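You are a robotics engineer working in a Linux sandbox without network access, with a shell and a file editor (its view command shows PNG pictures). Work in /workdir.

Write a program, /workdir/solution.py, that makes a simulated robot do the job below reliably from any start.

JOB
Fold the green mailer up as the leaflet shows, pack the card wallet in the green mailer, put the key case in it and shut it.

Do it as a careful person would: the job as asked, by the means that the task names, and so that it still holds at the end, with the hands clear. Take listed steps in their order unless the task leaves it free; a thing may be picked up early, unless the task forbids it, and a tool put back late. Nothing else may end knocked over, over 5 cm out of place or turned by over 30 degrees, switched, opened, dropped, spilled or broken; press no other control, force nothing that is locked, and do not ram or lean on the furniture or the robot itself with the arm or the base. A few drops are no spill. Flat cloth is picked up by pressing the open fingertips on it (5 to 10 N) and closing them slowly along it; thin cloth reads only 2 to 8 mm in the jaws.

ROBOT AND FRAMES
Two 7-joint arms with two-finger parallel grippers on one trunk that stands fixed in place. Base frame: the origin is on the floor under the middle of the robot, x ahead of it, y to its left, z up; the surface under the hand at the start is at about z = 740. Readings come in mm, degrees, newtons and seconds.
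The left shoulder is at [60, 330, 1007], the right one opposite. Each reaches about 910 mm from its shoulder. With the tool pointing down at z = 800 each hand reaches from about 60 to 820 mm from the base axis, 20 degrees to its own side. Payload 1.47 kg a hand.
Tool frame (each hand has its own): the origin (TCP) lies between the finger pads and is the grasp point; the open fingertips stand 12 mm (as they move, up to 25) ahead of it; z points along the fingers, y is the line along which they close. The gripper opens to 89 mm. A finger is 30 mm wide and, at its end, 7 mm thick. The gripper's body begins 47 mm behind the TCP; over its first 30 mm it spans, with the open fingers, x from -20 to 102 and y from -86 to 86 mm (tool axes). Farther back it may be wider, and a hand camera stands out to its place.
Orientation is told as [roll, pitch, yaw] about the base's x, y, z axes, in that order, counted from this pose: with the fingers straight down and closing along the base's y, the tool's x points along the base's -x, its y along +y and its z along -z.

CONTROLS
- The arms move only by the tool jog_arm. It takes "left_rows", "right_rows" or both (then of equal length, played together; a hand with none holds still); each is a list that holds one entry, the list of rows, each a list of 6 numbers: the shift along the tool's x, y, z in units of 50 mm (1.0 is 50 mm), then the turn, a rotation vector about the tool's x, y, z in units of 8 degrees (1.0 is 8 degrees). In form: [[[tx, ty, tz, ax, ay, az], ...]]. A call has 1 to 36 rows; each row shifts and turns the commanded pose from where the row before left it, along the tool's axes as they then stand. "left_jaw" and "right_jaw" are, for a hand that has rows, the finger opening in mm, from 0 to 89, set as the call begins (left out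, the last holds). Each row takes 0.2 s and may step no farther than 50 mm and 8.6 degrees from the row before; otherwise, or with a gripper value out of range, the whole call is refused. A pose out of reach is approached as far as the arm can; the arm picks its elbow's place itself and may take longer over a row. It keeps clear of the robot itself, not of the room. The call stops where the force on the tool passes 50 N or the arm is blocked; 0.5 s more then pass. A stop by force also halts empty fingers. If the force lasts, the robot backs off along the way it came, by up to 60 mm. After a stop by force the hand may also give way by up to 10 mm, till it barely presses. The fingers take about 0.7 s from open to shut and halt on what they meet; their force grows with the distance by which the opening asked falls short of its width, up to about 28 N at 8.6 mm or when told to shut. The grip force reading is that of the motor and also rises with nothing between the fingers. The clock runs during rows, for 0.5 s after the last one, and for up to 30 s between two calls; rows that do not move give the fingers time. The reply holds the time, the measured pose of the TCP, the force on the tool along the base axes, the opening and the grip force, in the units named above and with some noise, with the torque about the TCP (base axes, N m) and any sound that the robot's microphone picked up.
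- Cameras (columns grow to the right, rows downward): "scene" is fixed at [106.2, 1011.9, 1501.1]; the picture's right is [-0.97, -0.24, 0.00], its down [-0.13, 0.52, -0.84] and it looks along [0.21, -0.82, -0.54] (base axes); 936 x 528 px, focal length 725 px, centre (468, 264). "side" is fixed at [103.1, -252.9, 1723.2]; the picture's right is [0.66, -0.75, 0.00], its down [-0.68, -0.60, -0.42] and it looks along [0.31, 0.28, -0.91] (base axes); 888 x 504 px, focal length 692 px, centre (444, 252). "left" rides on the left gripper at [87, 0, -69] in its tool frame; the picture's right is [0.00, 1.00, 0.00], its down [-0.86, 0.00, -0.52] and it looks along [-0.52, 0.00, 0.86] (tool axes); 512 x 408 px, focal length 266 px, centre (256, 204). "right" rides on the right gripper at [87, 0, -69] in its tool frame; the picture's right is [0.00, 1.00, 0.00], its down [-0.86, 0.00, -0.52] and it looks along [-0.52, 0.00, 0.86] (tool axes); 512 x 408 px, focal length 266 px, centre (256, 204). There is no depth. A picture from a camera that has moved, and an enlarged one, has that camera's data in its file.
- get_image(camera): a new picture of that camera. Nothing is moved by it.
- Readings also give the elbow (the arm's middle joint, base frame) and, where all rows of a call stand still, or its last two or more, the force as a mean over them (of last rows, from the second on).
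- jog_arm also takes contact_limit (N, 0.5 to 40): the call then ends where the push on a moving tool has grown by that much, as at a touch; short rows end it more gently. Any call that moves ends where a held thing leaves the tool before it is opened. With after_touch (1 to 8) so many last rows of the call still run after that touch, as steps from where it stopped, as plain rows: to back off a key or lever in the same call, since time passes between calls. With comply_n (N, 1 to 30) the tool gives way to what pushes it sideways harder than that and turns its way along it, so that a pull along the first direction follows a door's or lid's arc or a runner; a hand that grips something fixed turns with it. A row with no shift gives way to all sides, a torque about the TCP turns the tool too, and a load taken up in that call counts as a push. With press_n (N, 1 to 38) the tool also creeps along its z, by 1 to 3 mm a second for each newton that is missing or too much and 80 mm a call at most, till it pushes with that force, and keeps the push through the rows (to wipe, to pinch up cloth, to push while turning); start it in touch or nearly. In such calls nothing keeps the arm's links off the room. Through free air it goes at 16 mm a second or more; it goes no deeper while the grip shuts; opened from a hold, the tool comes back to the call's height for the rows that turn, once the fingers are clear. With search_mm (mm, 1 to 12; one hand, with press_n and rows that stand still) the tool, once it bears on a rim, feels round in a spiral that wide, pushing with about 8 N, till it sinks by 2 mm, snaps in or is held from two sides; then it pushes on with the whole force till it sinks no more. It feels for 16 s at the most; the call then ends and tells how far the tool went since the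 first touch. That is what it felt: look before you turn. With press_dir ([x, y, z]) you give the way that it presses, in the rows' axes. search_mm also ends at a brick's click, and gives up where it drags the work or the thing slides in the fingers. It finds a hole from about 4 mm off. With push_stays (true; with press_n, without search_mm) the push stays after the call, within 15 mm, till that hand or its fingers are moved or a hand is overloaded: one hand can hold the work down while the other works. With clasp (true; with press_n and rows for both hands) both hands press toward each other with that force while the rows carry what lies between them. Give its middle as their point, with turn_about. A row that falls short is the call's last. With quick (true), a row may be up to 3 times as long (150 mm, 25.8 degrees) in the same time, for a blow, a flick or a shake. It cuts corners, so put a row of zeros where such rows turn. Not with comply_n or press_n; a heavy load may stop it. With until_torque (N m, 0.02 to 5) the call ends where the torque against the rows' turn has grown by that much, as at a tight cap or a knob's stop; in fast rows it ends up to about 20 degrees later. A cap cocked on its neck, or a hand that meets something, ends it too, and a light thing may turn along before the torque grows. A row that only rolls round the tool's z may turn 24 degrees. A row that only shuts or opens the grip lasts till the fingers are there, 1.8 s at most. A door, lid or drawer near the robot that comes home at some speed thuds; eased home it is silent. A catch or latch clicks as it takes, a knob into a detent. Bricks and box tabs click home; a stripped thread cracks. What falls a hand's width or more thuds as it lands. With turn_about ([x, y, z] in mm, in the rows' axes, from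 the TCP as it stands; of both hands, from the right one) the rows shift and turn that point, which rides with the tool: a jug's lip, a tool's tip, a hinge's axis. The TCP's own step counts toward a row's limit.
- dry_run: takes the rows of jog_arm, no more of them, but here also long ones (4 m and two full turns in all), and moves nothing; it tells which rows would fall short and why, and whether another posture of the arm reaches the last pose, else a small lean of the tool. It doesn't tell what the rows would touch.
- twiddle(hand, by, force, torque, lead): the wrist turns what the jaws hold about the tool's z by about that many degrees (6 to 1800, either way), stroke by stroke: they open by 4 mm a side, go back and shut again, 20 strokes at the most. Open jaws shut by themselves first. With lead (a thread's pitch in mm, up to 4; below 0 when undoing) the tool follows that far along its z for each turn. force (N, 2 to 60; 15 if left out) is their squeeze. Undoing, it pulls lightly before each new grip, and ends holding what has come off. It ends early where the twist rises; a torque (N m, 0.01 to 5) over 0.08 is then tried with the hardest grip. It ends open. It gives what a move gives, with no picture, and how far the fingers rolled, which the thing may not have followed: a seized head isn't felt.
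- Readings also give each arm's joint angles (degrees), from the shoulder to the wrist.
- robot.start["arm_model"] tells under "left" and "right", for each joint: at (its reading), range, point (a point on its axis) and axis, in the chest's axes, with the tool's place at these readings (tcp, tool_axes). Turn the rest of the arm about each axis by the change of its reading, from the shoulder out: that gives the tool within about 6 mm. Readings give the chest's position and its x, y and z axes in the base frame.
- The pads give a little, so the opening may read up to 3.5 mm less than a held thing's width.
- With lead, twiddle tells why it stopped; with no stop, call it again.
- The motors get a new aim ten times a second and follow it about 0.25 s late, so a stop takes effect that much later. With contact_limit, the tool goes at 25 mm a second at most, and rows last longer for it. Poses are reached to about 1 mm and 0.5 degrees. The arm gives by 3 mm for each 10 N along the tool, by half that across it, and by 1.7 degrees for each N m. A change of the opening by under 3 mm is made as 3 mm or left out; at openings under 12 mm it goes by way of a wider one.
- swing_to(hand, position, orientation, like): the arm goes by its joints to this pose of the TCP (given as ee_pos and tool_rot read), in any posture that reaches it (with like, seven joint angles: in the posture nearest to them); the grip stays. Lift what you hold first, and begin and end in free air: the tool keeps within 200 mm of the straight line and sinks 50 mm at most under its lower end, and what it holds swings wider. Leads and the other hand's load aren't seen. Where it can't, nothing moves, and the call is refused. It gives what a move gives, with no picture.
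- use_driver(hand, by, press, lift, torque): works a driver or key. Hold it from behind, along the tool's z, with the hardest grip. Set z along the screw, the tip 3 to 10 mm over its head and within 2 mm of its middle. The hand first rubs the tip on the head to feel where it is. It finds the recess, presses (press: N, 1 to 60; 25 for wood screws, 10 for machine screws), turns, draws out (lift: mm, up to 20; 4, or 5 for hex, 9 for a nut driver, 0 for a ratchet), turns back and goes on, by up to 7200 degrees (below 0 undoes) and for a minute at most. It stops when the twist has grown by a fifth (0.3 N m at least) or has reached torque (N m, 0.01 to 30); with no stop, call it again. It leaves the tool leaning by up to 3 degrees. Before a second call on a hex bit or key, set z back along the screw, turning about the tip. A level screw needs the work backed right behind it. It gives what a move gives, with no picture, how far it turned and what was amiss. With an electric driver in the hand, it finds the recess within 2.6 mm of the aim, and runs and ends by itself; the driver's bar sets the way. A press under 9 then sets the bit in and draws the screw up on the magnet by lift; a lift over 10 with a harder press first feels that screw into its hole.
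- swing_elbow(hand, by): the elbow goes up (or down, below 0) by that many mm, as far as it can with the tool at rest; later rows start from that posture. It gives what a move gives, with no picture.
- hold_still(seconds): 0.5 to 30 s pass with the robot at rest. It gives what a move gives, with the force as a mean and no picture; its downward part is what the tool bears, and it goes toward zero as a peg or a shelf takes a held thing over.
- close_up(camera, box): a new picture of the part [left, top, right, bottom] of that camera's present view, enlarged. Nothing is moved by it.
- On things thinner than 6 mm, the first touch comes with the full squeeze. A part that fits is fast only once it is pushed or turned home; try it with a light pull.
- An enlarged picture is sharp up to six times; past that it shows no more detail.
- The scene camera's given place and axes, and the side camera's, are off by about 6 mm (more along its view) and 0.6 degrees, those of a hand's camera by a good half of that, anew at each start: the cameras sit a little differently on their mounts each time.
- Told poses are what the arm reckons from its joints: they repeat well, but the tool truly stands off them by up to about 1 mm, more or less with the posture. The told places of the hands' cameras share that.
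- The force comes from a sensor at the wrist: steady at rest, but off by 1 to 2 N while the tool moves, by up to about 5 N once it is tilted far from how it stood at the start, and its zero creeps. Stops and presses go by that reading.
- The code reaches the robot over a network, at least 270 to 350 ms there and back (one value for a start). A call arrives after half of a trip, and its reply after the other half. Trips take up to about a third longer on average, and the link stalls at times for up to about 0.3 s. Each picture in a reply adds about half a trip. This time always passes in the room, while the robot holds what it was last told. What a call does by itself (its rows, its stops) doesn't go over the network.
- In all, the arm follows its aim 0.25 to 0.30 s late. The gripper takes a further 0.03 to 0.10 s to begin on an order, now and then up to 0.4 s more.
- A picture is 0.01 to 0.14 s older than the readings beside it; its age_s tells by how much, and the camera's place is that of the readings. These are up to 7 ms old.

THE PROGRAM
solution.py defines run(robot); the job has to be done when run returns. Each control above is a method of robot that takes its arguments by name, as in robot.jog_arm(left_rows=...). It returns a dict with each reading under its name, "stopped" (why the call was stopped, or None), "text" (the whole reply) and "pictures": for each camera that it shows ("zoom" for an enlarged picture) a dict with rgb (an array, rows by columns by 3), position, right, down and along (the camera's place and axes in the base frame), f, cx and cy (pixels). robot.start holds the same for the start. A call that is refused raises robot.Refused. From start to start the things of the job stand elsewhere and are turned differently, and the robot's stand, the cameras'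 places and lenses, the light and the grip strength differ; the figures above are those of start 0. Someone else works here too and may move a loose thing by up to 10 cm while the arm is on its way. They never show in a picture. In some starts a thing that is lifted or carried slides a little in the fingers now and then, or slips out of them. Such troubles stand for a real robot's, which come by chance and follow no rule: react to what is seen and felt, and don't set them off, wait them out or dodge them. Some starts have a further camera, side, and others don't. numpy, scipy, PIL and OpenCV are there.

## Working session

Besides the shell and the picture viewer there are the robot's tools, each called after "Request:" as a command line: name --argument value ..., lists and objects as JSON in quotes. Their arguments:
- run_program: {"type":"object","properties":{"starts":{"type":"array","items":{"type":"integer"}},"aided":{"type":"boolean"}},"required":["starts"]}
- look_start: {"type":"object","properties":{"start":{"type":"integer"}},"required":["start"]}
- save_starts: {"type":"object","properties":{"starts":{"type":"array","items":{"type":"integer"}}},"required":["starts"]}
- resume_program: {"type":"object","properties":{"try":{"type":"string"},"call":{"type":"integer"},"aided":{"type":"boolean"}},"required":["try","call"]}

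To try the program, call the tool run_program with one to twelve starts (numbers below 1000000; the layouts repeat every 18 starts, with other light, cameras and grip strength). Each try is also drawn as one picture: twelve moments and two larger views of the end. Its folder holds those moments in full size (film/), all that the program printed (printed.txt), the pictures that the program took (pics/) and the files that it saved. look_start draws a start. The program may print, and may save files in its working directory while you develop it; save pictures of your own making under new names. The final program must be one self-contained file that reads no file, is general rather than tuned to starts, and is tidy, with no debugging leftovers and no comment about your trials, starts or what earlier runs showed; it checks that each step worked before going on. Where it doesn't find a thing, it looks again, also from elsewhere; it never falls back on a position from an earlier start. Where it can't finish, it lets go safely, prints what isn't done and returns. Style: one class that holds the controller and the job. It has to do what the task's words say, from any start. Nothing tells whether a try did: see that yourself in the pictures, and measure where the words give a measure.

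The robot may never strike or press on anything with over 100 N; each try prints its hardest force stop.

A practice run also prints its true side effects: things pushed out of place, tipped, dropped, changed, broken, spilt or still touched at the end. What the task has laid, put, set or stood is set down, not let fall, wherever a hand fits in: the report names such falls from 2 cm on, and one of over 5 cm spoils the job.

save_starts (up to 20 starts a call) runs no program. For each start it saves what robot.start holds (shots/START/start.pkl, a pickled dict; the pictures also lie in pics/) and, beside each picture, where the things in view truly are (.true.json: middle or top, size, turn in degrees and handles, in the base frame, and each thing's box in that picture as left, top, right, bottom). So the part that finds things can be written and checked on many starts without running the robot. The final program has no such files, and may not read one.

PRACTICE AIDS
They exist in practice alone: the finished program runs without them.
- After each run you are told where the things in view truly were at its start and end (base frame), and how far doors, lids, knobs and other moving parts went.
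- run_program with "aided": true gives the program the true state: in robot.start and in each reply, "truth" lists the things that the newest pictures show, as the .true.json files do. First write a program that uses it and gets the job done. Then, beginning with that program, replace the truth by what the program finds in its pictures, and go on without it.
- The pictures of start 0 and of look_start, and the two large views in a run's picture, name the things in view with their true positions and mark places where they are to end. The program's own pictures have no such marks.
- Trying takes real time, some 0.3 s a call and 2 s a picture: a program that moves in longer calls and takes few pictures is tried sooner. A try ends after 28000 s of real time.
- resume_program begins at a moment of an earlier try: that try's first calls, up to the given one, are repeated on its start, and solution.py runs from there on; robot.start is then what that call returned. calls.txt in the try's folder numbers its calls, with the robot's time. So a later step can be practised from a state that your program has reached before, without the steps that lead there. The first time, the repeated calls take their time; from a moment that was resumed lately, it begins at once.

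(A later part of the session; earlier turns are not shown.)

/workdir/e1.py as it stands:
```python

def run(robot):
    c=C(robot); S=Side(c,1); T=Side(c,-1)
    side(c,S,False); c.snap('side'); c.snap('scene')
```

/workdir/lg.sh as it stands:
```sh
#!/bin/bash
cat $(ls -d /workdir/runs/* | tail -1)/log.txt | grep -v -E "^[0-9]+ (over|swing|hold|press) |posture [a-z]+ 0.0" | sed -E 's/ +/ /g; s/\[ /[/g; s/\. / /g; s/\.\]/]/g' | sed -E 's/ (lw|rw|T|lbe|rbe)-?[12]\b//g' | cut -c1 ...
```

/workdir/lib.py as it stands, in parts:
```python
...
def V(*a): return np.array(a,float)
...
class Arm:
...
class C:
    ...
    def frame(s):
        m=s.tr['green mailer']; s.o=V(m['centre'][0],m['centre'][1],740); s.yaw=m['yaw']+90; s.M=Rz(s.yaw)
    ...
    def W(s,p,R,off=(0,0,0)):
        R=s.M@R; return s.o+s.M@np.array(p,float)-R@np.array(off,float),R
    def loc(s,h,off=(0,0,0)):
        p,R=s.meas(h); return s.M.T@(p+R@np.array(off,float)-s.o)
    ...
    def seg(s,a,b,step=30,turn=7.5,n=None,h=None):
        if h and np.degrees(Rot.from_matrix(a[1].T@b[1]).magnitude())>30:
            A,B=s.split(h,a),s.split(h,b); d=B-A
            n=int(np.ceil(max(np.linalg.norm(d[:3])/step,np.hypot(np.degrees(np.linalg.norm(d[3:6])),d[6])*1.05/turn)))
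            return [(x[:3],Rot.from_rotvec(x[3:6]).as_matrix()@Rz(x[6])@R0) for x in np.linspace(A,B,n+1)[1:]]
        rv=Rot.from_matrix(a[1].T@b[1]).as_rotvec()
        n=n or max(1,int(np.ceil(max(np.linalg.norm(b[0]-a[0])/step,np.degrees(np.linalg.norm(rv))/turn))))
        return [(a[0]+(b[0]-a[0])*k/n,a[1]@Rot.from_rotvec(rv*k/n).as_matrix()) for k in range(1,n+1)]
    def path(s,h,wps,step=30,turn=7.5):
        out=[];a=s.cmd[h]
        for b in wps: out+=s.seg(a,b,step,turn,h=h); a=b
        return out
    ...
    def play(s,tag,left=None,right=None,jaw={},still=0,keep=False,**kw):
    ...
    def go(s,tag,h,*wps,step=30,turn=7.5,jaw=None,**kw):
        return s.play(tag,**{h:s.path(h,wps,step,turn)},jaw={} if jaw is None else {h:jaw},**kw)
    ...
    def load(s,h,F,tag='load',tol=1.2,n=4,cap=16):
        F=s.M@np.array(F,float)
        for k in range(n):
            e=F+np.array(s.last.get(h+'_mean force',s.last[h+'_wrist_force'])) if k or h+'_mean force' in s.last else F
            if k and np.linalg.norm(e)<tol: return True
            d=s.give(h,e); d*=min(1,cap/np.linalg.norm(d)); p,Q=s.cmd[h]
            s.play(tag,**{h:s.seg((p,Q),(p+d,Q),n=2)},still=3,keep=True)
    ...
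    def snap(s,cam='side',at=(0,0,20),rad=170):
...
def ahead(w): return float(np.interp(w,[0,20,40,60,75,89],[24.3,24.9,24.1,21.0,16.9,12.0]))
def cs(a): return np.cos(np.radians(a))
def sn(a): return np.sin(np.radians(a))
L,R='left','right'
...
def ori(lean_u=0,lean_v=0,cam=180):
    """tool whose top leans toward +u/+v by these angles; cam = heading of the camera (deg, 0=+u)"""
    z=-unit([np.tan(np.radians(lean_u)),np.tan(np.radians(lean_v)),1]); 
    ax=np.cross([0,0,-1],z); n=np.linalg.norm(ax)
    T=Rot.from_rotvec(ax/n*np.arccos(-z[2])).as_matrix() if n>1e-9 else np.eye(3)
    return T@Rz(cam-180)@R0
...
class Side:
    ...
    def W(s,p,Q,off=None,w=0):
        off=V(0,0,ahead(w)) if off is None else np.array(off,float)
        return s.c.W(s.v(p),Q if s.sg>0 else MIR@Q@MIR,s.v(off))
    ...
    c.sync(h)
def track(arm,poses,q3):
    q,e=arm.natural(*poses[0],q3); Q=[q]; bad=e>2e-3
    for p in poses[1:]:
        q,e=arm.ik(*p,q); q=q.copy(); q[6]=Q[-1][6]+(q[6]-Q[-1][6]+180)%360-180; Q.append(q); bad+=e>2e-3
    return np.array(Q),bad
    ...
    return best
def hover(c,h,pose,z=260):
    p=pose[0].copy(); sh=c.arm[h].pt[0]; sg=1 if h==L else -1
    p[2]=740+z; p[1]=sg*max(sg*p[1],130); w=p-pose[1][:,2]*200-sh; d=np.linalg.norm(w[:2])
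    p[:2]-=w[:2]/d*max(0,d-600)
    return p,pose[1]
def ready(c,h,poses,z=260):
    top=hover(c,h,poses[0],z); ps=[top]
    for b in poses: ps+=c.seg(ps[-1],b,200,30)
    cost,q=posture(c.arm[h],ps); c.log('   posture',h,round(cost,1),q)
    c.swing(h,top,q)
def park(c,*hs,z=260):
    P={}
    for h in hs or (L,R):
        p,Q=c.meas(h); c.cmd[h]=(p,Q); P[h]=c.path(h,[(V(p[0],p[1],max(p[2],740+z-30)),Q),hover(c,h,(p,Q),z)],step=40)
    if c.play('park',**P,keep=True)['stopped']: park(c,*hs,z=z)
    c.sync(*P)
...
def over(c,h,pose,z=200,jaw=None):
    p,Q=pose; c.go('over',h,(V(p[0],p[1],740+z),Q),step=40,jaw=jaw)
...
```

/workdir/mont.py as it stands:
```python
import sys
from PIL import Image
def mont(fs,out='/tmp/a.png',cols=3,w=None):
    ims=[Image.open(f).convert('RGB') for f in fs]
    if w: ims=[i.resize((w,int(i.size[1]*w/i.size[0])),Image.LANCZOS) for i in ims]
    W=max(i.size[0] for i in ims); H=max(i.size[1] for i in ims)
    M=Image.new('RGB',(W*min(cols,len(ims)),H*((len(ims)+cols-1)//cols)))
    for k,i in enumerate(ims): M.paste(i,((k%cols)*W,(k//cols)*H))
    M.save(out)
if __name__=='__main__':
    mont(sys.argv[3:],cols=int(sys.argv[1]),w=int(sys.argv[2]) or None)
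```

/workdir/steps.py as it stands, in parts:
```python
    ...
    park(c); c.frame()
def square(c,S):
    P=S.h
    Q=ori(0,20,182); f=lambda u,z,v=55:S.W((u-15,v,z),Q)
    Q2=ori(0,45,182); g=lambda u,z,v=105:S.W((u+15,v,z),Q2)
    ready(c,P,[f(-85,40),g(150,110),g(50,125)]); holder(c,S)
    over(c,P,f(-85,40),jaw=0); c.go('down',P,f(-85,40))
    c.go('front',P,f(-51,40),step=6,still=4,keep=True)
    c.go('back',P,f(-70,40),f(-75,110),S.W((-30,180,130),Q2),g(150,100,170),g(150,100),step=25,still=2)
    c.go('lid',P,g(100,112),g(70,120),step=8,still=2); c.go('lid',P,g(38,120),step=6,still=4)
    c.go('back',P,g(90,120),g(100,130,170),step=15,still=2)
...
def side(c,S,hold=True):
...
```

```bash
cd /workdir && python3 - <<'E'
s=open('steps.py').read()
a=s.index('def square(')
new='''def side(c,S,first=True):
    P,H=S.h,S.o; u=-8
    def dr(a): return V(0,cs(a),sn(a))
    def chain(a,t,r):
        top=np.interp(t,[0,25,105,180],[0,13,92,90])
        return V(u,90.7,1.5)+58.1*dr(a)+6.7*dr(a+top)+r*dr(a+t)+1.5*dr(a+t-90)
    def at(a,t,r,lean,w):
        return S.W(chain(a,t,r),ori(-8,lean),off=(0,-(w/2+(5.3 if t<80 else 0)),ahead(w)))
    g=lambda z:S.W((1,-87.2,z),ori()); Q=ori(-4,45)
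    ready(c,P,[S.W((u,245,12),Q),at(45,10,35,45,0),at(90,125,47,0,48)]); ready(c,H,[g(5)])
    over(c,H,g(20),jaw=44); c.go('down',H,g(20))
    jaw=lambda h,w,n=4:c.play('jaw',**{h:[]},jaw={h:w},still=n)
    if first:
        jaw(H,0,5); c.go('drag',H,g(5),step=3,still=2,keep=True); jaw(H,14); c.go('up',H,g(7)); jaw(H,0); c.go('drag',H,g(5.5),still=2)
    else: c.go('down',H,g(7)); jaw(H,0,5)
    z=c.loc(H,(0,0,24.3))[2]
    over(c,P,S.W((u,245,16),Q),100,jaw=0)
    c.play('lift',**{H:c.path(H,[g(z+36)],step=8),P:c.path(P,[S.W((u,245,16),Q)],step=15)},still=2)
    c.go('under',P,S.W((u,195,16),Q),step=15,still=2)
    c.play('lower',**{H:c.path(H,[g(z-1)],step=5),P:c.seg(c.cmd[P],at(14,10,38,45,0),n=8)},still=2)
    c.go('raise',P,*[at(a,10,36,45,0) for a in range(20,51,10)],step=10,still=2)
    c.go('raise',P,at(60,10,32,45,0),at(70,10,27,45,0),at(80,10,22,45,0),step=10,still=2)
    c.play('open',**{P:c.seg(c.cmd[P],at(80,10,22,45,48),n=2)},jaw={P:48},still=3)
    c.go('fold',P,at(90,15,22,45,48),at(90,35,22,45,48),at(90,55,23,42,48),step=4,still=2)
    c.go('fold',P,at(90,75,25,36,48),at(90,90,27,28,48),at(90,105,31,18,48),step=4,still=2)
    c.go('fold',P,at(90,120,38,8,48),at(90,130,46,2,48),step=4,still=2)
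    Q=ori(-8,0); f=lambda w,z:S.W((u,93.5-w/2,z),Q,w=w)
    c.go('down',P,f(48,14),step=6,still=2)
    for w in(38,28,19,10,0): c.play('shut',**{P:c.seg(c.cmd[P],f(max(w,12),14),n=1)},jaw={P:w},still=3)
    c.snap('side',(0,80,50),100); jaw(P,24); jaw(H,24)
    p,Q=c.cmd[P]; c.go('up',P,(p-Q[:,2]*70,Q),still=2)
    park(c); c.frame()
'''
open('steps.py','w').write(s[:a]+new)
open('e1.py','w').write('''
def run(robot):
    c=C(robot); S=Side(c,1); T=Side(c,-1)
    side(c,S); c.snap('side'); c.snap('scene')
''')
E
cat lib.py steps.py e1.py > solution.py
```

```text
(no output)
```

Request:
resume_program --try "037_start13" --call 97 --aided true

```text
start 13: the program crashed; ended at 406 s after 20 calls; force stops 0; side effects: mailer right front ear is still touched; mailer right back ear is still touched; mailer left inner is still touched; picture: runs/040_start13/film.png
truly, at the start (base frame, mm): green mailer middle [447.0, 29.0, 741.0], turned -90.0 degrees; card wallet middle [654.0, 285.0, 748.0], turned 105.0 degrees; green mailer inside top [451.0, 29.0, 743.0], turned -90.0 degrees; key case middle [582.0, -198.0, 748.0], turned -7.0 degrees; thread reel middle [610.0, 415.0, 764.0], turned -90.0 degrees; green mailer right inner wall middle [449.0, -155.0, 741.0], turned to 0.0 degrees (shut 90.0, open 0.0); leather jaw cover middle [515.0, 425.0, 751.0], turned -102.0 degrees; green mailer right back ear middle [530.0, -81.0, 741.0], turned to 0.0 degrees (shut 90.0, open 0.0); green mailer right wall top middle [449.0, -123.0, 741.0], turned to 0.0 degrees (shut 90.0, open 0.0); green mailer right lid wing middle [613.0, -70.0, 741.0], turned to 0.0 degrees (shut 90.0, open 0.0); thread reel middle [610.0, 490.0, 764.0], turned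 -90.0 degrees; green mailer right outer wall middle [448.0, -91.0, 741.0], turned to -0.0 degrees (shut 90.0, open 0.0); leather jaw cover middle [515.0, 490.0, 751.0], turned -82.0 degrees; pin knob middle [430.0, 428.0, 749.0], turned 90.0 degrees; green mailer left inner wall middle [446.0, 213.0, 741.0], turned to 0.0 degrees (shut 90.0, open 0.0); pin knob middle [430.0, 490.0, 749.0], turned 90.0 degrees
truly, at the end (base frame, mm): green mailer middle [442.0, 25.0, 741.0], turned -89.0 degrees; card wallet middle [654.0, 285.0, 748.0], turned 105.0 degrees; green mailer inside top [446.0, 25.0, 743.0], turned -89.0 degrees; key case middle [582.0, -198.0, 748.0], turned -7.0 degrees; green mailer left wall top middle [440.0, 112.0, 799.0], turned to 96.5 degrees (shut 90.0, open 0.0); green mailer right front ear middle [412.0, -63.0, 770.0], turned to 90.5 degrees (shut 90.0, open 0.0); green mailer right back ear middle [475.0, -62.0, 771.0], turned to 90.5 degrees (shut 90.0, open 0.0); green mailer left inner wall middle [441.0, 81.0, 791.0], turned to 8.2 degrees (shut 90.0, open 0.0); green mailer left outer wall middle [440.0, 115.0, 771.0], turned to 90.3 degrees (shut 90.0, open 0.0); green mailer left front ear middle [409.0, 111.0, 770.0], turned to 90.8 degrees (shut 90.0, open 0.0); green mailer right outer wall middle [444.0, -95.0, 742.0], turned to 0.8 degrees (shut 90.0, open 0.0); green mailer left back ear middle [473.0, 113.0, 771.0], turned to 89.8 degrees (shut 90.0, open 0.0); green mailer right wall top middle [444.0, -128.0, 742.0], turned to -0.1 degrees (shut 90.0, open 0.0); green mailer right inner wall middle [445.0, -159.0, 743.0], turned to 0.2 degrees (shut 90.0, open 0.0); green mailer front wall middle [386.0, 24.0, 770.0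], turned to 87.2 degrees (shut 90.0, open 0.0); green mailer back wall middle [498.0, 26.0, 771.0], turned to 86.1 degrees (shut 90.0, open 0.0)
truly, parts that move: green mailer right inner wall turns from 90 (shut) to 0 (open) degrees: 0 at the start, 0 to 0.2 on the way, 0.2 at the end; green mailer right back ear turns from 90 (shut) to 0 (open) degrees: 0 at the start, -42.2 to 150.9 on the way, 90.5 at the end; green mailer right wall top turns from 90 (shut) to 0 (open) degrees: 0 at the start, -0.2 to 0 on the way, -0.1 at the end; green mailer right lid wing turns from 90 (shut) to 0 (open) degrees: 0 at the start, 0 to 0 on the way, 0 at the end; green mailer right outer wall turns from 90 (shut) to 0 (open) degrees: -0 at the start, -0 to 0.9 on the way, 0.8 at the end; green mailer left inner wall turns from 90 (shut) to 0 (open) degrees: 0 at the start, 0 to 10.4 on the way, 8.2 at the end; green mailer tuck flap turns from 90 (shut) to 0 (open) degrees: 1.5 at the start, 1 to 1.5 on the way, 1 at the end; green mailer left lid wing turns from 90 (shut) to 0 (open) degrees: 1.4 at the start, 1.4 to 1.5 on the way, 1.4 at the end
Traceback (most recent call last):
  File "solution.py", line 350, in run
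    side(c,S); c.snap('side'); c.snap('scene')
    ~~~~^^^^^
  File "solution.py", line 340, in side
    c.go('fold',P,at(90,120,38,8,48),at(90,130,46,2,48),step=4,still=2)
    ~~~~^^^^^^^^^^^^^^^^^^^^^^^^^^^^^^^^^^^^^^^^^^^^^^^^^^^^^^^^^^^^^^^
  File "solution.py", line 112, in go
    return s.play(tag,**{h:s.path(h,wps,step,turn)},jaw={} if jaw is None else {h:jaw},**kw)
           ~~~~~~^^^^^^^^^^^^^^^^^^^^^^^^^^^^^^^^^^^^^^^^^^^^^^^^^^^^^^^^^^^^^^^^^^^^^^^^^^^
  File "solution.py", line 108, in play
    assert 'out of reach' not in r['text']
           ^^^^^^^^^^^^^^^^^^^^^^^^^^^^^^^
AssertionError
```

```bash
cd /workdir && ./lg.sh 220 | sed -E 's/ [lr][fb]e(89|9[0-2])//g'
```

```text
 posture left 44.1 [51.2 -38.4 -60 138.9 14.2 61.6 171.3]
4 down t=371 | r [1.5 -88.8 44.7] F[-0.1 -0.4 -0.1] w44 || B77 F78 L-30
5 jaw t=373 | r [1.4 -88.9 44.5] F[-0.3 -0.2 -0.1] w3 || B77 F78 L-30
6 drag t=376 | r [3.3 -86.8 36.4] F[-2 -1.2 12.1] w3 || B86 F87 L-30
7 jaw t=378 | r [3.2 -87 36.4] F[-0 -0.4 0.1] w14 || B86 F87 L-30
8 up t=379 | r [1.9 -88.6 32.1] F[-0.1 -0.3 0.1] w14 || F87 B86 L-30
9 jaw t=381 | r [1.9 -88.9 31.9] F[-0.2 -0.2 0.1] w3 || F87 B86 L-30 box[2 -1 0.5]0
10 drag t=382 | r [2 -88.6 31.9] F[-1.8 -1 4.1] w3 || F87 B86 L-30 box[2 -1 0.5]0
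12 lift t=386 | l [-9.9 261.9 33.9] F[0.4 1.3 -1.6] w0 | r [1.9 -88.5 68.4] F[-0.1 -0.1 -0.8] w3 || F87 B86 L-30 box[2 -1 36.5]0
13 under t=388 | l [-9.9 212.6 33.6] F[0.4 2.1 -1.6] w0 || li2 lt2 lo4 F87 B86 box[1 -1 36.5]0
14 lower t=391 | l [-10.2 209.3 45.2] F[0.4 1.8 -2.3] w0 | r [2 -88.3 32 ] F[-0.4 -0.6 1.1] w3 || li7 ro1 lt8 lo17 F87 B86
15 raise t=394 | l [-9.9 171.6 95.7] F[-0.1 1.8 -2 ] w0 || li7 ro1 lt8 lo49 F87 B86
16 raise t=396 | l [-10.3 123.7 101 ] F[0.1 2 -1.2] w0 || li4 ro1 lt5 lo79 F87
17 open t=398 | l [-9.3 139.2 83.1] F[0.1 2.1 -1.3] w48 || li4 ro1 lt4 lo81 F87 B86 box[2 -1 0.5]0
18 fold t=402 | l [-8.5 105.9 77.3] F[0.2 3.8 1.1] w48 || lt40 ro1 li10 lo90 F87 box[2 -2 -0.5]0
19 fold t=405 | l [-10.2 84.3 68.1] F[-0.5 0.8 0.9] w48 || lt96 li8 lo90 ro1 F87 B86 box[2 -1 -0.5]0
20 fold t=406 | l [-10.2 84.4 67.8] F[0.1 -0 1 ] w48 TXT left hand out of reach, approached as far as the arm can: row 1 (row 1: joint 1, 7 at its end (1 is at the shoulder); short by 4.0 mm and 4.0 degrees) || lt96 rfe9
 SHORT left [0.7 11.8 15 ] [176.3, -4.0, -145.6, 148.4, 38.8, 14.8, 174.7]
```

```bash
cd /workdir && python3 - <<'E'
import pickle,numpy as np,glob,json
np.set_printoptions(precision=1,suppress=True,linewidth=200)
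st=pickle.load(open('shots/13/start.pkl','rb'))
for h in('left','right'):
    m=st['arm_model'][h]
    for k in m: print(h,k,np.array(m[k]).round(2).tolist())
print([k for k in st])
for n in range(18):
    f=glob.glob(f'shots/{n}/pics/*scene*.true.json')[0]; T=json.load(open(f)); 
    T=T if isinstance(T,list) else T.get('things',T)
    d={}
    for g in glob.glob(f'shots/{n}/pics/*.true.json'):
        for t in json.load(open(g)): d[t['name']]=t
    m=d['green mailer']; s=pickle.load(open(f'shots/{n}/start.pkl','rb'))
    print(n,m['centre'][:2],round(m['yaw']+90),d['card wallet']['centre'][:2],d['card wallet']['yaw'],d.get('key case',{}).get('centre'),d.get('key case',{}).get('yaw'),s['chest position'],'side' in s['pictures'])
E
```

```text
left at [105.12, -44.86, -80.79, 102.36, -44.24, 87.56, -149.62]
left range [[-175.0, 175.0], [-116.0, 118.0], [-175.0, 175.0], [-3.0, 181.0], [-175.0, 175.0], [-95.0, 178.0], [-175.0, 175.0]]
left point [[60.0, 330.0, 0.0], [60.0, 330.0, 0.0], [113.9, 529.5, 207.7], [162.4, 510.2, 213.6], [487.1, 383.0, 254.9], [487.1, 383.0, 254.9], [552.8, 344.7, 158.0]]
left axis [[0.0, 0.0, -1.0], [0.97, -0.26, 0.0], [-0.18, -0.68, -0.71], [0.34, 0.63, -0.7], [-0.86, 0.5, 0.04], [0.5, 0.86, 0.0], [-0.0, -0.0, 1.0]]Traceback (most recent call last):
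  File "<stdin>", line 6, in <module>
numpy._core._exceptions._UFuncOutputCastingError: Cannot cast ufunc 'multiply' output from dtype('float64') to dtype('bool') with casting rule 'same_kind'
```

```bash
cd /workdir && python3 - <<'E'
import pickle,numpy as np,glob,json
st=pickle.load(open('shots/13/start.pkl','rb'))
for h in('left','right'):
    m=st['arm_model'][h]
    for k in m:
        if h=='right' or k not in('at','range','point','axis'): print(h,k,m[k])
print([k for k in st])
LAY={}
for n in range(18):
    d={}
    for g in glob.glob(f'shots/{n}/pics/*.true.json'):
        T=json.load(open(g)); T=T if isinstance(T,list) else T.get('things',T)
        for t in T: d[t['name']]=t
    m=d['green mailer']; s=pickle.load(open(f'shots/{n}/start.pkl','rb'))
    LAY[n]=d
    print(n,m['centre'][:2],round(m['yaw']+90),d['card wallet']['centre'][:2],d['card wallet']['yaw'],d.get('key case',{}).get('centre'),d.get('key case',{}).get('yaw'),s['chest position'],'side' in s['pictures'])
json.dump(LAY,open('layouts.json','w'))
E
```

```text
left slides [False, False, False, False, False, False, False]
left tcp [553.0, 344.7, 8.2]
left tool_axes [[-1.0, -0.0011, -0.0015], [-0.0011, 1.0, 0.0003], [0.0015, 0.0003, -1.0]]
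right at [-56.45, 39.5, 86.25, 101.65, -40.35, 78.67, -141.85]
right range [[-175.0, 175.0], [-116.0, 118.0], [-175.0, 175.0], [-3.0, 181.0], [-175.0, 175.0], [-95.0, 178.0], [-175.0, 175.0]]
right point [[60.0, -330.0, 0.0], [60.0, -330.0, 0.0], [163.0, -485.3, 226.1], [208.1, -458.6, 223.9], [512.3, -283.3, 214.5], [512.3, -283.3, 214.5], [572.0, -236.4, 117.5]]
right axis [[0.0, 0.0, 1.0], [0.8334, 0.5526, 0.0], [0.3515, -0.5301, 0.7717], [-0.371, 0.6779, 0.6347], [0.7708, 0.6059, -0.1967], [-0.618, 0.7862, -0.0002], [-0.0001, -0.0003, -1.0]]
right slides [False, False, False, False, False, False, False]
right tcp [572.0, -236.4, -32.3]
right tool_axes [[-1.0, -0.0004, 0.0001], [-0.0004, 1.0, -0.0003], [-0.0001, -0.0003, -1.0]]
['stopped', 'text', 't', 'left_ee_pos', 'left_tool_rot', 'left_wrist_force', 'left_ft_torque', 'left_width', 'left_grip_force', 'left_joint angles', 'left_elbow', 'right_ee_pos', 'right_tool_rot', 'right_wrist_force', 'right_ft_torque', 'right_width', 'right_grip_force', 'right_joint angles', 'right_elbow', 'chest position', 'chest axes', 'pictures', 'arm_model']
0 [333.0, -56.0] 30 [410.0, 237.0] 119.0 [569.0, -315.0, 748.0] -119.0 [0.0, -0.0, 1006.9] True
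1 [362.0, -48.0] -27 [584.0, 105.0] 68.0 [422.0, -352.0, 748.0] 87.0 [-0.0, -0.1, 1007.0] True
2 [367.0, 10.0] -33 [290.0, 297.0] -24.0 [307.0, -258.0, 748.0] 104.0 [0.1, -0.0, 1007.0] True
3 [373.0, -58.0] 22 [485.0, 215.0] -97.0 [608.0, -229.0, 748.0] -134.0 [-0.1, 0.1, 1007.0] True
4 [361.0, 86.0] -31 [323.0, 343.0] -179.0 [548.0, -201.0, 748.0] -126.0 [-0.0, 0.2, 1007.2] True
5 [435.0, 107.0] 21 [518.0, 353.0] -97.0 [485.0, -150.0, 748.0] -65.0 [-0.1, 0.1, 1007.2] True
6 [318.0, -7.0] 4 [538.0, 250.0] -118.0 [476.0, -215.0, 748.0] 104.0 [-0.0, -0.0, 1007.2] True
7 [451.0, -2.0] 22 [558.0, 241.0] -172.0 [622.0, -242.0, 748.0] 48.0 [0.0, -0.1, 1006.9] True
8 [338.0, -3.0] -12 [589.0, 237.0] 137.0 [339.0, -270.0, 748.0] -30.0 [-0.0, 0.2, 1006.8] True
9 [379.0, -17.0] 8 [428.0, 242.0] -52.0 [421.0, -318.0, 748.0] 10.0 [0.1, -0.1, 1006.9] True
10 [362.0, -4.0] 21 [374.0, 323.0] -90.0 [427.0, -245.0, 748.0] 87.0 [-0.2, 0.2, 1007.0] True
11 [359.0, 15.0] 3 [308.0, 282.0] 128.0 [400.0, -258.0, 748.0] -178.0 [-0.1, 0.0, 1007.0] True
12 [315.0, -13.0] -19 [462.0, 236.0] -93.0 [316.0, -259.0, 748.0] 99.0 [0.1, 0.2, 1006.9] True
13 [447.0, 29.0] 0 [654.0, 285.0] 105.0 [582.0, -198.0, 748.0] -7.0 [0.1, -0.1, 1007.0] True
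14 [418.0, -25.0] -13 [575.0, 176.0] 4.0 [648.0, -266.0, 748.0] -94.0 [0.0, -0.0, 1006.9] True
15 [319.0, -57.0] 18 [446.0, 218.0] -164.0 [332.0, -326.0, 748.0] 24.0 [0.0, -0.0, 1007.0] True
16 [433.0, 20.0] -15 [582.0, 304.0] 17.0 [452.0, -232.0, 748.0] -95.0 [-0.3, 0.1, 1007.1] True
17 [478.0, 4.0] 37 [590.0, 270.0] 20.0 [545.0, -246.0, 748.0] 28.0 [0.0, -0.3, 1007.0] True
```

```bash
cd /workdir && python3 - <<'E'
s=open('lib.py').read()
a=s.index('def track('); b=s.index('def hover(')
new='''def chain_fk(arm,q):
    n=len(q); R=np.tile(np.eye(3),(n,1,1)); t=np.zeros((n,3)); P=[]; A=[]
    for i in range(7):
        r=Rot.from_rotvec(np.radians(q[:,i]-arm.at[i])[:,None]*arm.ax[i]).as_matrix()
        P.append(R@arm.pt[i]+t); A.append(R@arm.ax[i]); R=R@r; t=P[-1]-R@arm.pt[i]
    return R@arm.tcp+t,R@arm.R,np.stack(P,1),np.stack(A,1)
def follow(arm,q,pose,steps,clip=False):
    for _ in range(steps):
        x,X,P,A=chain_fk(arm,q)
        e=np.c_[(pose[0]-x)/200,Rot.from_matrix(pose[1]@X.transpose(0,2,1)).as_rotvec()]
        J=np.concatenate([np.cross(A,x[:,None]-P)/200,A],2)
        d=np.degrees(J@np.linalg.solve(J.transpose(0,2,1)@J+1e-3*np.eye(6),e[...,None]))[...,0]
        q=q+d*np.minimum(1,25/np.abs(d).max(1,keepdims=True).clip(1e-6))
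        if clip: q[:,::2]=(q[:,::2]+180)%360-180; q=np.clip(q,*arm.rng.T)
    return q,np.abs(e).max(1),P
def posture(arm,poses,now=None,info=False):
    q=np.random.default_rng(0).uniform([-90,-60,-90,60,-170,-60,-170],[90,90,90,160,170,120,170],(240,7))
    q,e,_=follow(arm,q,poses[0],22,True); q0=q=q[e<.004]
    if not len(q): return 999,None
    sg=np.sign(arm.pt[0][1]); room=np.full(len(q),99.); miss=0; elbow=0; jump=0
    for pose in poses:
        was=q; q,e,P=follow(arm,q,pose,4)
        room=np.minimum(room,np.minimum(q-arm.rng[:,0],arm.rng[:,1]-q).min(1)); miss=np.maximum(miss,e)
        elbow=np.maximum(elbow,np.maximum((1050-P[:,3,2])/8,(260-sg*P[:,3,1])/8)); jump=np.maximum(jump,np.abs(q-was).max(1))
    cost=np.maximum(0,16-room)+np.maximum(0,miss-.006)*1000+elbow+np.maximum(0,jump-40)*.3+(q0[:,5]<0)*6
    k=np.argmin(cost+(0 if now is None else np.abs(q0-now).max(1)*.01)+np.abs(q0[:,2])*.01)
    return (cost[k],q0[k],room[k],miss[k],elbow[k],jump[k]) if info else (cost[k],q0[k])
'''
s=s[:a]+new+s[b:]
s=s.replace("for b in poses: ps+=c.seg(ps[-1],b,200,30)\n    cost,q=posture(c.arm[h],ps)","for b in poses: ps+=c.seg(ps[-1],b,60,15)\n    cost,q=posture(c.arm[h],ps,np.array(c.last[h+'_joint angles']))")
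open('lib.py','w').write(s)
E
cat > t3.py <<'E'
exec(open('lib.py').read())
import pickle,time
st=pickle.load(open('shots/13/start.pkl','rb')); arm=Arm(st,'left')
Qs=np.array([[-36.3,-26.6,40,130.6,17.7,71.2,-94.2],[-38,11,46,148,-18,26,-65],[-38,0,54,146,-1,34,-72]])
Q2=np.array([[-98,90,74,142,-67,53,-148],[-96,89,80,149,-71,45,-138],[-87,88,82,149,-75,42,-127],[-73,77,86,146,-83,46,-110],[-55,63,90,138,-79,62,-96],[-47,61,83,135,-82,64,-92]])
Q3=np.array([[-31,33,41,110,35,45,162],[-39,17,47,127,48,47,154],[-40,12,48,131,52,48,151],[-42,20,42,120,40,54,154]])
for QQ in(Qs,Q2,Q3):
    x,X,_,_=chain_fk(arm,QQ.astype(float)); q=QQ[:1].astype(float)
    for i in range(1,len(QQ)):
        for p in C.seg(None,(x[i-1],X[i-1]),(x[i],X[i]),20,5): q,e,_=follow(arm,q,p,3)
        print(q[0],QQ[i])
    print()
E
python3 t3.py
```

```text
[-42.3  12.   49.9 147.8 -20.7  26.4 -63. ] [-38.  11.  46. 148. -18.  26. -65.]
[-45.4   0.   61.4 146.   -1.   34.  -72. ] [-38.   0.  54. 146.  -1.  34. -72.]

[ -96.1   89.7   80.1  148.9  -71.5   45.6 -137.8] [ -96   89   80  149  -71   45 -138]
[ -87.    88.1   82.   149.   -75.1   42.1 -127. ] [ -87   88   82  149  -75   42 -127]
[ -73.   77.   86.  146.  -83.   46. -110.] [ -73   77   86  146  -83   46 -110]
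[-55.   62.5  89.9 138.  -78.7  61.5 -96.1] [-55  63  90 138 -79  62 -96]
[-46.9  60.5  82.8 135.  -81.7  63.5 -92.1] [-47  61  83 135 -82  64 -92]

[-40.6  17.5  48.8 127.1  47.3  46.5 154.5] [-39  17  47 127  48  47 154]
[-42.6  12.6  50.7 131.1  51.2  47.4 151.5] [-40  12  48 131  52  48 151]
[-43.9  20.6  44.1 120.1  39.   53.5 154.6] [-42  20  42 120  40  54 154]
```

```bash
cd /workdir && python3 - <<'E'
s=open('steps.py').read()
s=s.replace("ready(c,P,[S.W((u,245,12),Q),at(45,10,35,45,0),at(90,125,47,0,48)])","ready(c,P,[S.W((u,245,12),Q),at(45,10,35,45,0),at(90,55,23,42,48),at(90,125,47,0,48),at(90,175,47,0,10)])")
s=s.replace("jaw(H,0,5); c.go('drag',H,g(5),step=3,still=2,keep=True); jaw(H,14); c.go('up',H,g(7)); jaw(H,0); c.go('drag',H,g(5.5),still=2)","jaw(H,0,5); c.go('drag',H,g(2),step=3,still=2,keep=True); c.go('ease',H,g(7),step=3); jaw(H,14); jaw(H,0)")
open('steps.py','w').write(s)
E
cat lib.py steps.py e1.py > solution.py
```

```text
(no output)
```

Request:
resume_program --try "037_start13" --call 97 --aided true

```text
start 13: the program ran to its end; ended at 433 s after 32 calls; force stops 0; side effects: none; picture: runs/041_start13/film.png
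truly, at the start (base frame, mm): green mailer middle [447.0, 29.0, 741.0], turned -90.0 degrees; card wallet middle [654.0, 285.0, 748.0], turned 105.0 degrees; green mailer inside top [451.0, 29.0, 743.0], turned -90.0 degrees; key case middle [582.0, -198.0, 748.0], turned -7.0 degrees; thread reel middle [610.0, 415.0, 764.0], turned -90.0 degrees; green mailer right inner wall middle [449.0, -155.0, 741.0], turned to 0.0 degrees (shut 90.0, open 0.0); leather jaw cover middle [515.0, 425.0, 751.0], turned -102.0 degrees; green mailer right back ear middle [530.0, -81.0, 741.0], turned to 0.0 degrees (shut 90.0, open 0.0); green mailer right wall top middle [449.0, -123.0, 741.0], turned to 0.0 degrees (shut 90.0, open 0.0); green mailer right lid wing middle [613.0, -70.0, 741.0], turned to 0.0 degrees (shut 90.0, open 0.0); thread reel middle [610.0, 490.0, 764.0], turned -90.0 degrees; green mailer right outer wall middle [448.0, -91.0, 741.0], turned to -0.0 degrees (shut 90.0, open 0.0); leather jaw cover middle [515.0, 490.0, 751.0], turned -82.0 degrees; pin knob middle [430.0, 428.0, 749.0], turned 90.0 degrees; green mailer left inner wall middle [446.0, 213.0, 741.0], turned to 0.0 degrees (shut 90.0, open 0.0); pin knob middle [430.0, 490.0, 749.0], turned 90.0 degrees
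truly, at the end (base frame, mm): green mailer middle [439.0, 25.0, 741.0], turned -89.0 degrees; card wallet middle [654.0, 285.0, 748.0], turned 105.0 degrees; green mailer inside top [443.0, 25.0, 743.0], turned -89.0 degrees; key case middle [582.0, -198.0, 748.0], turned -7.0 degrees; green mailer right lid wing middle [527.0, -74.0, 844.0], turned to 0.0 degrees (shut 90.0, open 0.0); green mailer left lid wing middle [522.0, 128.0, 844.0], turned to 1.4 degrees (shut 90.0, open 0.0); green mailer left wall top middle [437.0, 113.0, 800.0], turned to 78.4 degrees (shut 90.0, open 0.0); green mailer tuck flap middle [567.0, 28.0, 908.0], turned to 1.0 degrees (shut 90.0, open 0.0); green mailer lid middle [525.0, 27.0, 843.0], turned to -30.2 degrees (shut 90.0, open 0.0); green mailer left inner wall middle [437.0, 109.0, 772.0], turned to 100.8 degrees (shut 90.0, open 0.0); green mailer left outer wall middle [437.0, 116.0, 771.0], turned to 89.6 degrees (shut 90.0, open 0.0); green mailer left front ear middle [405.0, 112.0, 770.0], turned to 89.5 degrees (shut 90.0, open 0.0); green mailer left back ear middle [468.0, 113.0, 770.0], turned to 89.5 degrees (shut 90.0, open 0.0); green mailer right back ear middle [472.0, -62.0, 770.0], turned to 89.8 degrees (shut 90.0, open 0.0); green mailer right front ear middle [409.0, -63.0, 770.0], turned to 89.8 degrees (shut 90.0, open 0.0); green mailer front wall middle [384.0, 24.0, 770.0], turned to 88.0 degrees (shut 90.0, open 0.0)
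truly, parts that move: green mailer right inner wall turns from 90 (shut) to 0 (open) degrees: 0 at the start, 0 to 0.2 on the way, 0.2 at the end; green mailer right back ear turns from 90 (shut) to 0 (open) degrees: 0 at the start, 0 to 91.3 on the way, 89.8 at the end; green mailer right wall top turns from 90 (shut) to 0 (open) degrees: 0 at the start, -0.2 to 0 on the way, -0.2 at the end; green mailer right lid wing turns from 90 (shut) to 0 (open) degrees: 0 at the start, 0 to 0 on the way, 0 at the end; green mailer right outer wall turns from 90 (shut) to 0 (open) degrees: -0 at the start, -0 to 0.4 on the way, 0.4 at the end; green mailer left inner wall turns from 90 (shut) to 0 (open) degrees: 0 at the start, 0 to 107.6 on the way, 100.8 at the end; green mailer left lid wing turns from 90 (shut) to 0 (open) degrees: 1.4 at the start, 1.4 to 1.4 on the way, 1.4 at the end; green mailer right front ear turns from 90 (shut) to 0 (open) degrees: 92.2 at the start, 88.6 to 92.2 on the way, 89.8 at the end
```

```bash
cd /workdir && ./lg.sh 220 | sed -E 's/ [lr][fb]e(89|9[0-2])//g'
```

```text
 posture left 5.1 [73.7 -79.9 -68.9 137.5 -31.4 68.4 -149.8]
4 down t=376 | r [1.2 -89 44.9] F[-0.3 -0.1 0.1] w44 || B77 F78 L-30
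5 jaw t=378 | r [1 -89.1 44.9] F[-0.5 -0 0.1] w3 || B77 F78 L-30
6 drag t=380 | r [2.2 -87.8 32 ] F[-2.6 -0.4 9.9] w3 || B92 F92 L-30
7 ease t=382 | r [1 -89 31.8] F[-0 -0.9 1.9] w3 || B92 F92 L-30 box[-1 -2 0.5]0
8 jaw t=384 | r [0.6 -88.9 31 ] F[-0.1 -0.3 0.3] w14 || B86 F87 L-30
9 jaw t=386 | r [0.6 -88.9 30.9] F[-0.1 -0.2 -0 ] w3 || B86 F87 L-30
11 lift t=390 | l [-8.7 261.9 33.3] F[0.1 1.2 -1.7] w0 | r [0.9 -88.6 66.4] F[-0.2 -0.3 -0.7] w3 || B86 F87 L-30 box[-1 -1 34.5]0
12 under t=392 | l [-9.3 211.7 33.4] F[0.1 1.8 -1.8] w0 || li2 lt2 lo5 B86 F87 box[-1 -2 35.5]0
13 lower t=395 | l [-10.1 208.9 45.2] F[0.2 1.8 -2.2] w0 | r [1 -88.3 31 ] F[-0.5 -0.4 2.2] w3 || li7 lt8 lo18 B86 F87 box[-2 -1 0.5]1
14 raise t=398 | l [-10 171.7 95.5] F[0.1 1.9 -1.9] w0 || li7 lt8 lo50 B86 F87 box[-2 -1 0.5]1
15 raise t=400 | l [-10.7 123.3 100.8] F[0.4 2.1 -1.3] w0 || li5 lt6 lo79 B86 box[-2 -2 0.5]1
16 open t=402 | l [-9.6 139 82.7] F[0.1 2.1 -1.2] w48 || li4 lt5 lo80 B86 box[-2 -2 0.5]1
17 fold t=406 | l [-9.1 105.2 77.4] F[-0.5 3.9 1.1] w48 || lt40 li11 lo90 B86 box[-2.1 -3 0.5]1
18 fold t=408 | l [-10.8 82.9 67.6] F[-0.1 1 1.4] w48 || lt97 li8 lo90 B87 box[-2 -2 -0.5]1
19 fold t=411 | l [-10.9 71.8 53.9] F[-0.1 -0.5 1.5] w48 || lt99 li30 lo90 F88 B87 box[-2 -1 0.5]0
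20 down t=413 | l [-11.1 68.3 37.3] F[0.2 -1.3 0.7] w48 || li41 lo90 lt99 F88 B87 box[-2 -1 0.5]0
21 shut t=415 | l [-11 73.7 37.5] F[0.3 -1.5 0.2] w39 || li49 lo90 lt99 F88 B87
22 shut t=417 | l [-11.2 78.6 38.4] F[0 -2 -1.2] w27 || li61 lo90 lt98 F88 B87
23 shut t=419 | l [-11.2 82.6 38.8] F[0.5 -2.7 0.8] w21 || li82 lo89 lt84 F88 B87
24 shut t=421 | l [-11.1 86.4 39.5] F[0.7 -2.3 2.7] w12 || li107 lo90 lt70 F88 B87
25 shut t=423 | l [-11.4 86.8 39.1] F[-0.4 -0.2 2.6] w9 || li108 lo90 lt73 F88 B87
26 snap side li108 lo90 lt73 ro0 rt-0 F88 ri0 B87
27 jaw t=426 | l [-11.5 86.8 39.1] F[-0.1 -0.6 -0.4] w24 || li101 lo90 lt78 F88 B87
28 jaw t=427 | r [0.9 -88.5 30.2] F[0 -0.4 0 ] w24 || li101 lo90 lt78 F88 B87
29 up t=429 | l [-21.6 86.8 107.4] F[-0.4 -0.2 -0.1] w24 || lt78 li101 lo90 B87 F88
30 park t=432 | l [-20.7 104.9 260.5] F[-0 -0.5 -0.3] w24 | r [-0.8 -155.8 259.9] F[-0.1 -0.5 -0.2] w24 || lt78 L-30 li101 lo90 F88
31 snap side rw0 lt78 L-30 li101 lo90 F88
32 snap scene rw0 lt78 L-30 li101 lo90 F88
```

```bash
cd /workdir && cat > e1.py <<'E'

def run(robot):
    c=C(robot); S=Side(c,1); T=Side(c,-1); P=L
    c.snap('scene',(0,0,20),110)
    f=lambda z:S.W((-8,84,z),ori(-5,0))
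    ready(c,P,[f(60)]); over(c,P,f(70),jaw=0); c.go('down',P,f(70))
    for z in(63,61,59,57,55,53): c.go('push',P,f(z),step=2,still=3,keep=True)
    c.go('up',P,f(70),still=2); print(c.last['text'])
    park(c,P)
    side(c,T,False); c.snap('side'); c.snap('scene')
E
cat lib.py steps.py e1.py > solution.py
```

```text
(no output)
```

Request:
resume_program --try "041_start13" --call 127 --aided true

```text
start 13: the program ran to its end; ended at 507 s after 41 calls; force stops 0; side effects: none; picture: runs/042_start13/film.png
truly, at the start (base frame, mm): green mailer middle [447.0, 29.0, 741.0], turned -90.0 degrees; card wallet middle [654.0, 285.0, 748.0], turned 105.0 degrees; green mailer inside top [451.0, 29.0, 743.0], turned -90.0 degrees; key case middle [582.0, -198.0, 748.0], turned -7.0 degrees; thread reel middle [610.0, 415.0, 764.0], turned -90.0 degrees; green mailer right inner wall middle [449.0, -155.0, 741.0], turned to 0.0 degrees (shut 90.0, open 0.0); leather jaw cover middle [515.0, 425.0, 751.0], turned -102.0 degrees; green mailer right back ear middle [530.0, -81.0, 741.0], turned to 0.0 degrees (shut 90.0, open 0.0); green mailer right wall top middle [449.0, -123.0, 741.0], turned to 0.0 degrees (shut 90.0, open 0.0); green mailer right lid wing middle [613.0, -70.0, 741.0], turned to 0.0 degrees (shut 90.0, open 0.0); thread reel middle [610.0, 490.0, 764.0], turned -90.0 degrees; green mailer right outer wall middle [448.0, -91.0, 741.0], turned to -0.0 degrees (shut 90.0, open 0.0); leather jaw cover middle [515.0, 490.0, 751.0], turned -82.0 degrees; pin knob middle [430.0, 428.0, 749.0], turned 90.0 degrees; green mailer left inner wall middle [446.0, 213.0, 741.0], turned to 0.0 degrees (shut 90.0, open 0.0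); pin knob middle [430.0, 490.0, 749.0], turned 90.0 degrees
truly, at the end (base frame, mm): green mailer middle [438.0, 24.0, 741.0], turned -89.0 degrees; card wallet middle [654.0, 285.0, 748.0], turned 105.0 degrees; green mailer inside top [442.0, 24.0, 743.0], turned -89.0 degrees; key case middle [582.0, -198.0, 748.0], turned -7.0 degrees; green mailer left lid wing middle [521.0, 126.0, 844.0], turned to 1.4 degrees (shut 90.0, open 0.0); green mailer tuck flap middle [565.0, 26.0, 909.0], turned to 1.0 degrees (shut 90.0, open 0.0); green mailer right lid wing middle [525.0, -75.0, 844.0], turned to 0.0 degrees (shut 90.0, open 0.0); green mailer left wall top middle [437.0, 112.0, 799.0], turned to 91.6 degrees (shut 90.0, open 0.0); green mailer lid middle [523.0, 26.0, 844.0], turned to -30.4 degrees (shut 90.0, open 0.0); green mailer right wall top middle [440.0, -64.0, 800.0], turned to 79.0 degrees (shut 90.0, open 0.0); green mailer left outer wall middle [437.0, 115.0, 771.0], turned to 89.5 degrees (shut 90.0, open 0.0); green mailer left inner wall middle [437.0, 108.0, 771.0], turned to 87.7 degrees (shut 90.0, open 0.0); green mailer left back ear middle [468.0, 112.0, 770.0], turned to 89.4 degrees (shut 90.0, open 0.0); green mailer left front ear middle [405.0, 111.0, 770.0], turned to 89.4 degrees (shut 90.0, open 0.0); green mailer right outer wall middle [440.0, -67.0, 771.0], turned to 89.6 degrees (shut 90.0, open 0.0); green mailer right inner wall middle [440.0, -60.0, 772.0], turned to 100.2 degrees (shut 90.0, open 0.0)
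truly, parts that move: green mailer right inner wall turns from 90 (shut) to 0 (open) degrees: 0 at the start, 0 to 107.6 on the way, 100.2 at the end; green mailer right back ear turns from 90 (shut) to 0 (open) degrees: 0 at the start, 0 to 91.3 on the way, 89.5 at the end; green mailer right wall top turns from 90 (shut) to 0 (open) degrees: 0 at the start, -0.2 to 99.4 on the way, 79 at the end; green mailer right lid wing turns from 90 (shut) to 0 (open) degrees: 0 at the start, 0 to 0 on the way, 0 at the end; green mailer right outer wall turns from 90 (shut) to 0 (open) degrees: -0 at the start, -0 to 90.4 on the way, 89.6 at the end; green mailer left inner wall turns from 90 (shut) to 0 (open) degrees: 0 at the start, 0 to 107.6 on the way, 87.7 at the end; green mailer left lid wing turns from 90 (shut) to 0 (open) degrees: 1.4 at the start, 1.4 to 1.4 on the way, 1.4 at the end; green mailer right front ear turns from 90 (shut) to 0 (open) degrees: 92.2 at the start, 88.6 to 92.2 on the way, 89.5 at the end
t: 448.2
left_ee_pos: [426.6, 108.7, 833.7]
left_tool_rot: [0.0, -5.1, 0.9]
left_wrist_force: [-0.3, -0.5, -0.6]
left_mean force: [-0.48, -0.46, -0.28]
left_ft_torque: [0.08, -0.05, 0.01]
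left_width: 0.0
left_grip_force: 21.4
left_joint angles: [127.7, -28.1, -94.9, 137.1, -45.7, 45.5, -113.7]
left_elbow: [188.1, 411.0, 1262.8]
right_ee_pos: [442.2, -129.9, 999.7]
right_tool_rot: [-0.3, -0.1, 1.3]
right_wrist_force: [-0.1, -0.5, -0.2]
right_mean force: [-0.05, -0.52, -0.17]
right_ft_torque: [0.07, -0.02, -0.01]
right_width: 24.0
right_grip_force: 0.1
right_joint angles: [18.2, -8.5, 9.0, 120.6, 1.1, 67.8, -154.6]
right_elbow: [65.1, -320.1, 1304.1]
left joints allow a turn about the tool's z of: [70.0, -310.0]
chest position: [0.1, -0.1, 1007.0]
chest axes: [[1.0, 0.0, 0.0], [0.0, 1.0, 0.0], [0.0, 0.0, 1.0]]
```

```bash
cd /workdir && ./lg.sh 220 | sed -E 's/ [lr][fb]e(89|9[0-2])//g'; D=$(ls -d runs/* | tail -1); python3 mont.py 2 700 $(ls $D/pics/*.png | tail -4)
```

```text
1 snap scene rw0 lt78 L-30 li101 lo90 F88
4 down t=436 | l [-10.1 84 94.5] F[-0.3 -0.4 -0.4] w0 || lt78 li101 lo90 F88 B87 L-30
5 push t=438 | l [-9.8 83.7 87.5] F[-0.3 -1 1.1] w0 TXT heard: click, click || lt81 li98 lo90 F88 B87 L-30
6 push t=440 | l [-9.7 83.4 87.3] F[-1 -0.1 4.8] w0 || lt81 li98 lo90 F88 B88 L-30
7 push t=442 | l [-9.9 82.5 87.2] F[-2.3 0.9 10 ] w0 || lt81 li98 lo90 F88 B88 L-30
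8 push t=444 | l [-9.9 82.3 86.3] F[-2.5 0.3 13 ] w0 || lt88 li93 lo90 F88 B88 L-30
9 push t=445 | l [-9.9 82.2 85.4] F[-3.3 1 16.1] w0 || lt94 li86 lo90 F88 B88 L-30
10 push t=447 | l [-9.8 82.2 85.3] F[-4.6 2.6 20.8] w0 || lt94 li86 lo90 F88 B88 L-30
11 up t=448 | l [-10.9 83.9 93.7] F[-0.5 -0.5 -0.3] w0 || lt93 li86 lo90 F88 B88 L-30
12 park t=450 | l [-10.3 105 260.2] F[0.1 -0.4 -0.7] w0 || lt93 L-30 lo90 li86 F88
16 down t=459 | l [-0.5 86.9 44.1] F[-0.5 -0.9 -0.6] w44 || li86 lo90 lt93 B88 F88 L-30
17 down t=460 | l [-0.3 86.5 31.8] F[-0.5 -0.8 -0.5] w44 || li86 lo90 lt93 B88 F88 L-30
18 jaw t=462 | l [-0.2 86.9 31.7] F[-0.3 -0.6 -0.4] w9 || li88 lo90 lt93 B88 F88 L-30
20 lift t=466 | l [0.2 87.3 68 ] F[-0.4 -0.5 -1 ] w9 | r [-9.1 -260.8 33.4] F[-0.9 -0 1.3] w0 || lo90 li88 lt93 B88 F88 L-30 box[-1 0 36.5]0
21 under t=468 | r [-9 -211.6 33.4] F[-0.9 -0.9 1 ] w0 || li88 lo90 lt93 ri2 rt2 ro4 B88 F88 box[-1 0 37.5]0
22 lower t=471 | l [0.1 87.1 31 ] F[-0.6 0 -0.4] w9 | r [-10.5 -209.2 44.9] F[-0.8 -0.4 0.6] w0 || li88 lo90 lt93 ri7 rt8 ro17 B88 F88
23 raise t=474 | r [-10.3 -170.8 95.4] F[-0.9 -0.5 0.8] w0 || li88 lo90 lt93 ri7 rt8 ro50 B88 F88 box[-1 -1 2.5]0
24 raise t=476 | r [-10.4 -123.5 100.9] F[-1 -0.9 1.6] w0 || li88 lo90 ri4 lt93 rt5 ro81 B88
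25 open t=478 | r [-9.4 -139.3 83.1] F[-1 -0.5 1.3] w48 || li88 lo90 lt93 ri4 rt4 ro82 B88
26 fold t=482 | r [-8.6 -105.1 77.3] F[-1.3 -2.4 3.8] w48 || li88 lo90 rt43 lt93 ri11 ro90 B88
27 fold t=484 | r [-10.2 -83.1 68.1] F[-0.6 -0.9 2.4] w48 || lo90 li88 rt96 lt93 ri8 ro90 F88
28 fold t=487 | r [-10.9 -71.8 53.1] F[-0.3 0.1 2 ] w48 || lo90 li88 ri28 rt99 lt93 ro90 F88 B88
29 down t=489 | r [-10.8 -68.9 37.1] F[0.2 -0.6 2.2] w48 || lo90 li88 ri40 ro90 lt93 rt99 F88 B88
30 shut t=491 | r [-11 -73.7 38 ] F[-0.3 -1.4 -0 ] w39 || li88 lo90 ri48 ro90 rt99 lt93 F88 B88
31 shut t=492 | r [-11.2 -79.1 38 ] F[-0 -0.9 -0 ] w28 || lo90 li88 ri59 ro90 rt99 lt93 F88 B88
32 shut t=494 | r [-11.3 -82.1 39.1] F[0.2 0.2 1.5] w24 || lo90 li88 ri73 ro89 rt91 lt93 F88 B88
33 shut t=496 | r [-10.9 -86.2 39.5] F[0.2 0.8 3.4] w15 || lo90 li88 ri101 ro89 rt72 lt93 F88 B88
34 shut t=498 | r [-11.2 -87.8 39.2] F[-0.2 -1.4 3.3] w9 || li88 lo90 ri108 ro90 rt73 lt93 F88 B88
35 snap side li88 lo90 ri108 ro90 rt73 lt93 F88 B88
36 jaw t=500 | r [-11.4 -88 39.4] F[-0.3 -0.3 0.2] w24 || lo90 li88 ri100 ro90 rt79 lt93 F88 B88
37 jaw t=502 | l [0.1 86.7 31.1] F[-0.6 -0.6 -0.4] w24 || lo90 li88 ri100 ro90 rt79 lt92 F88 B88
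38 up t=504 | r [-21.5 -86.8 107.4] F[-0.5 -0.4 0.4] w24 || lo90 li88 lt92 rt79 ri100 ro90 B88 F88
39 park t=506 | l [0.5 105.6 260.6] F[-0.4 -0.6 -0.7] w24 | r [-22.5 -154.5 260.6] F[-0.5 0 -0.3] w24 || lt92 L-30 rt79 lo90 li88 ro90 ri100
40 snap side rw0 lt92 L-30 rt79 lo90 li88 ro90 ri100
41 snap scene rw0 lt92 L-30 rt79 lo90 li88 ro90 ri100
```

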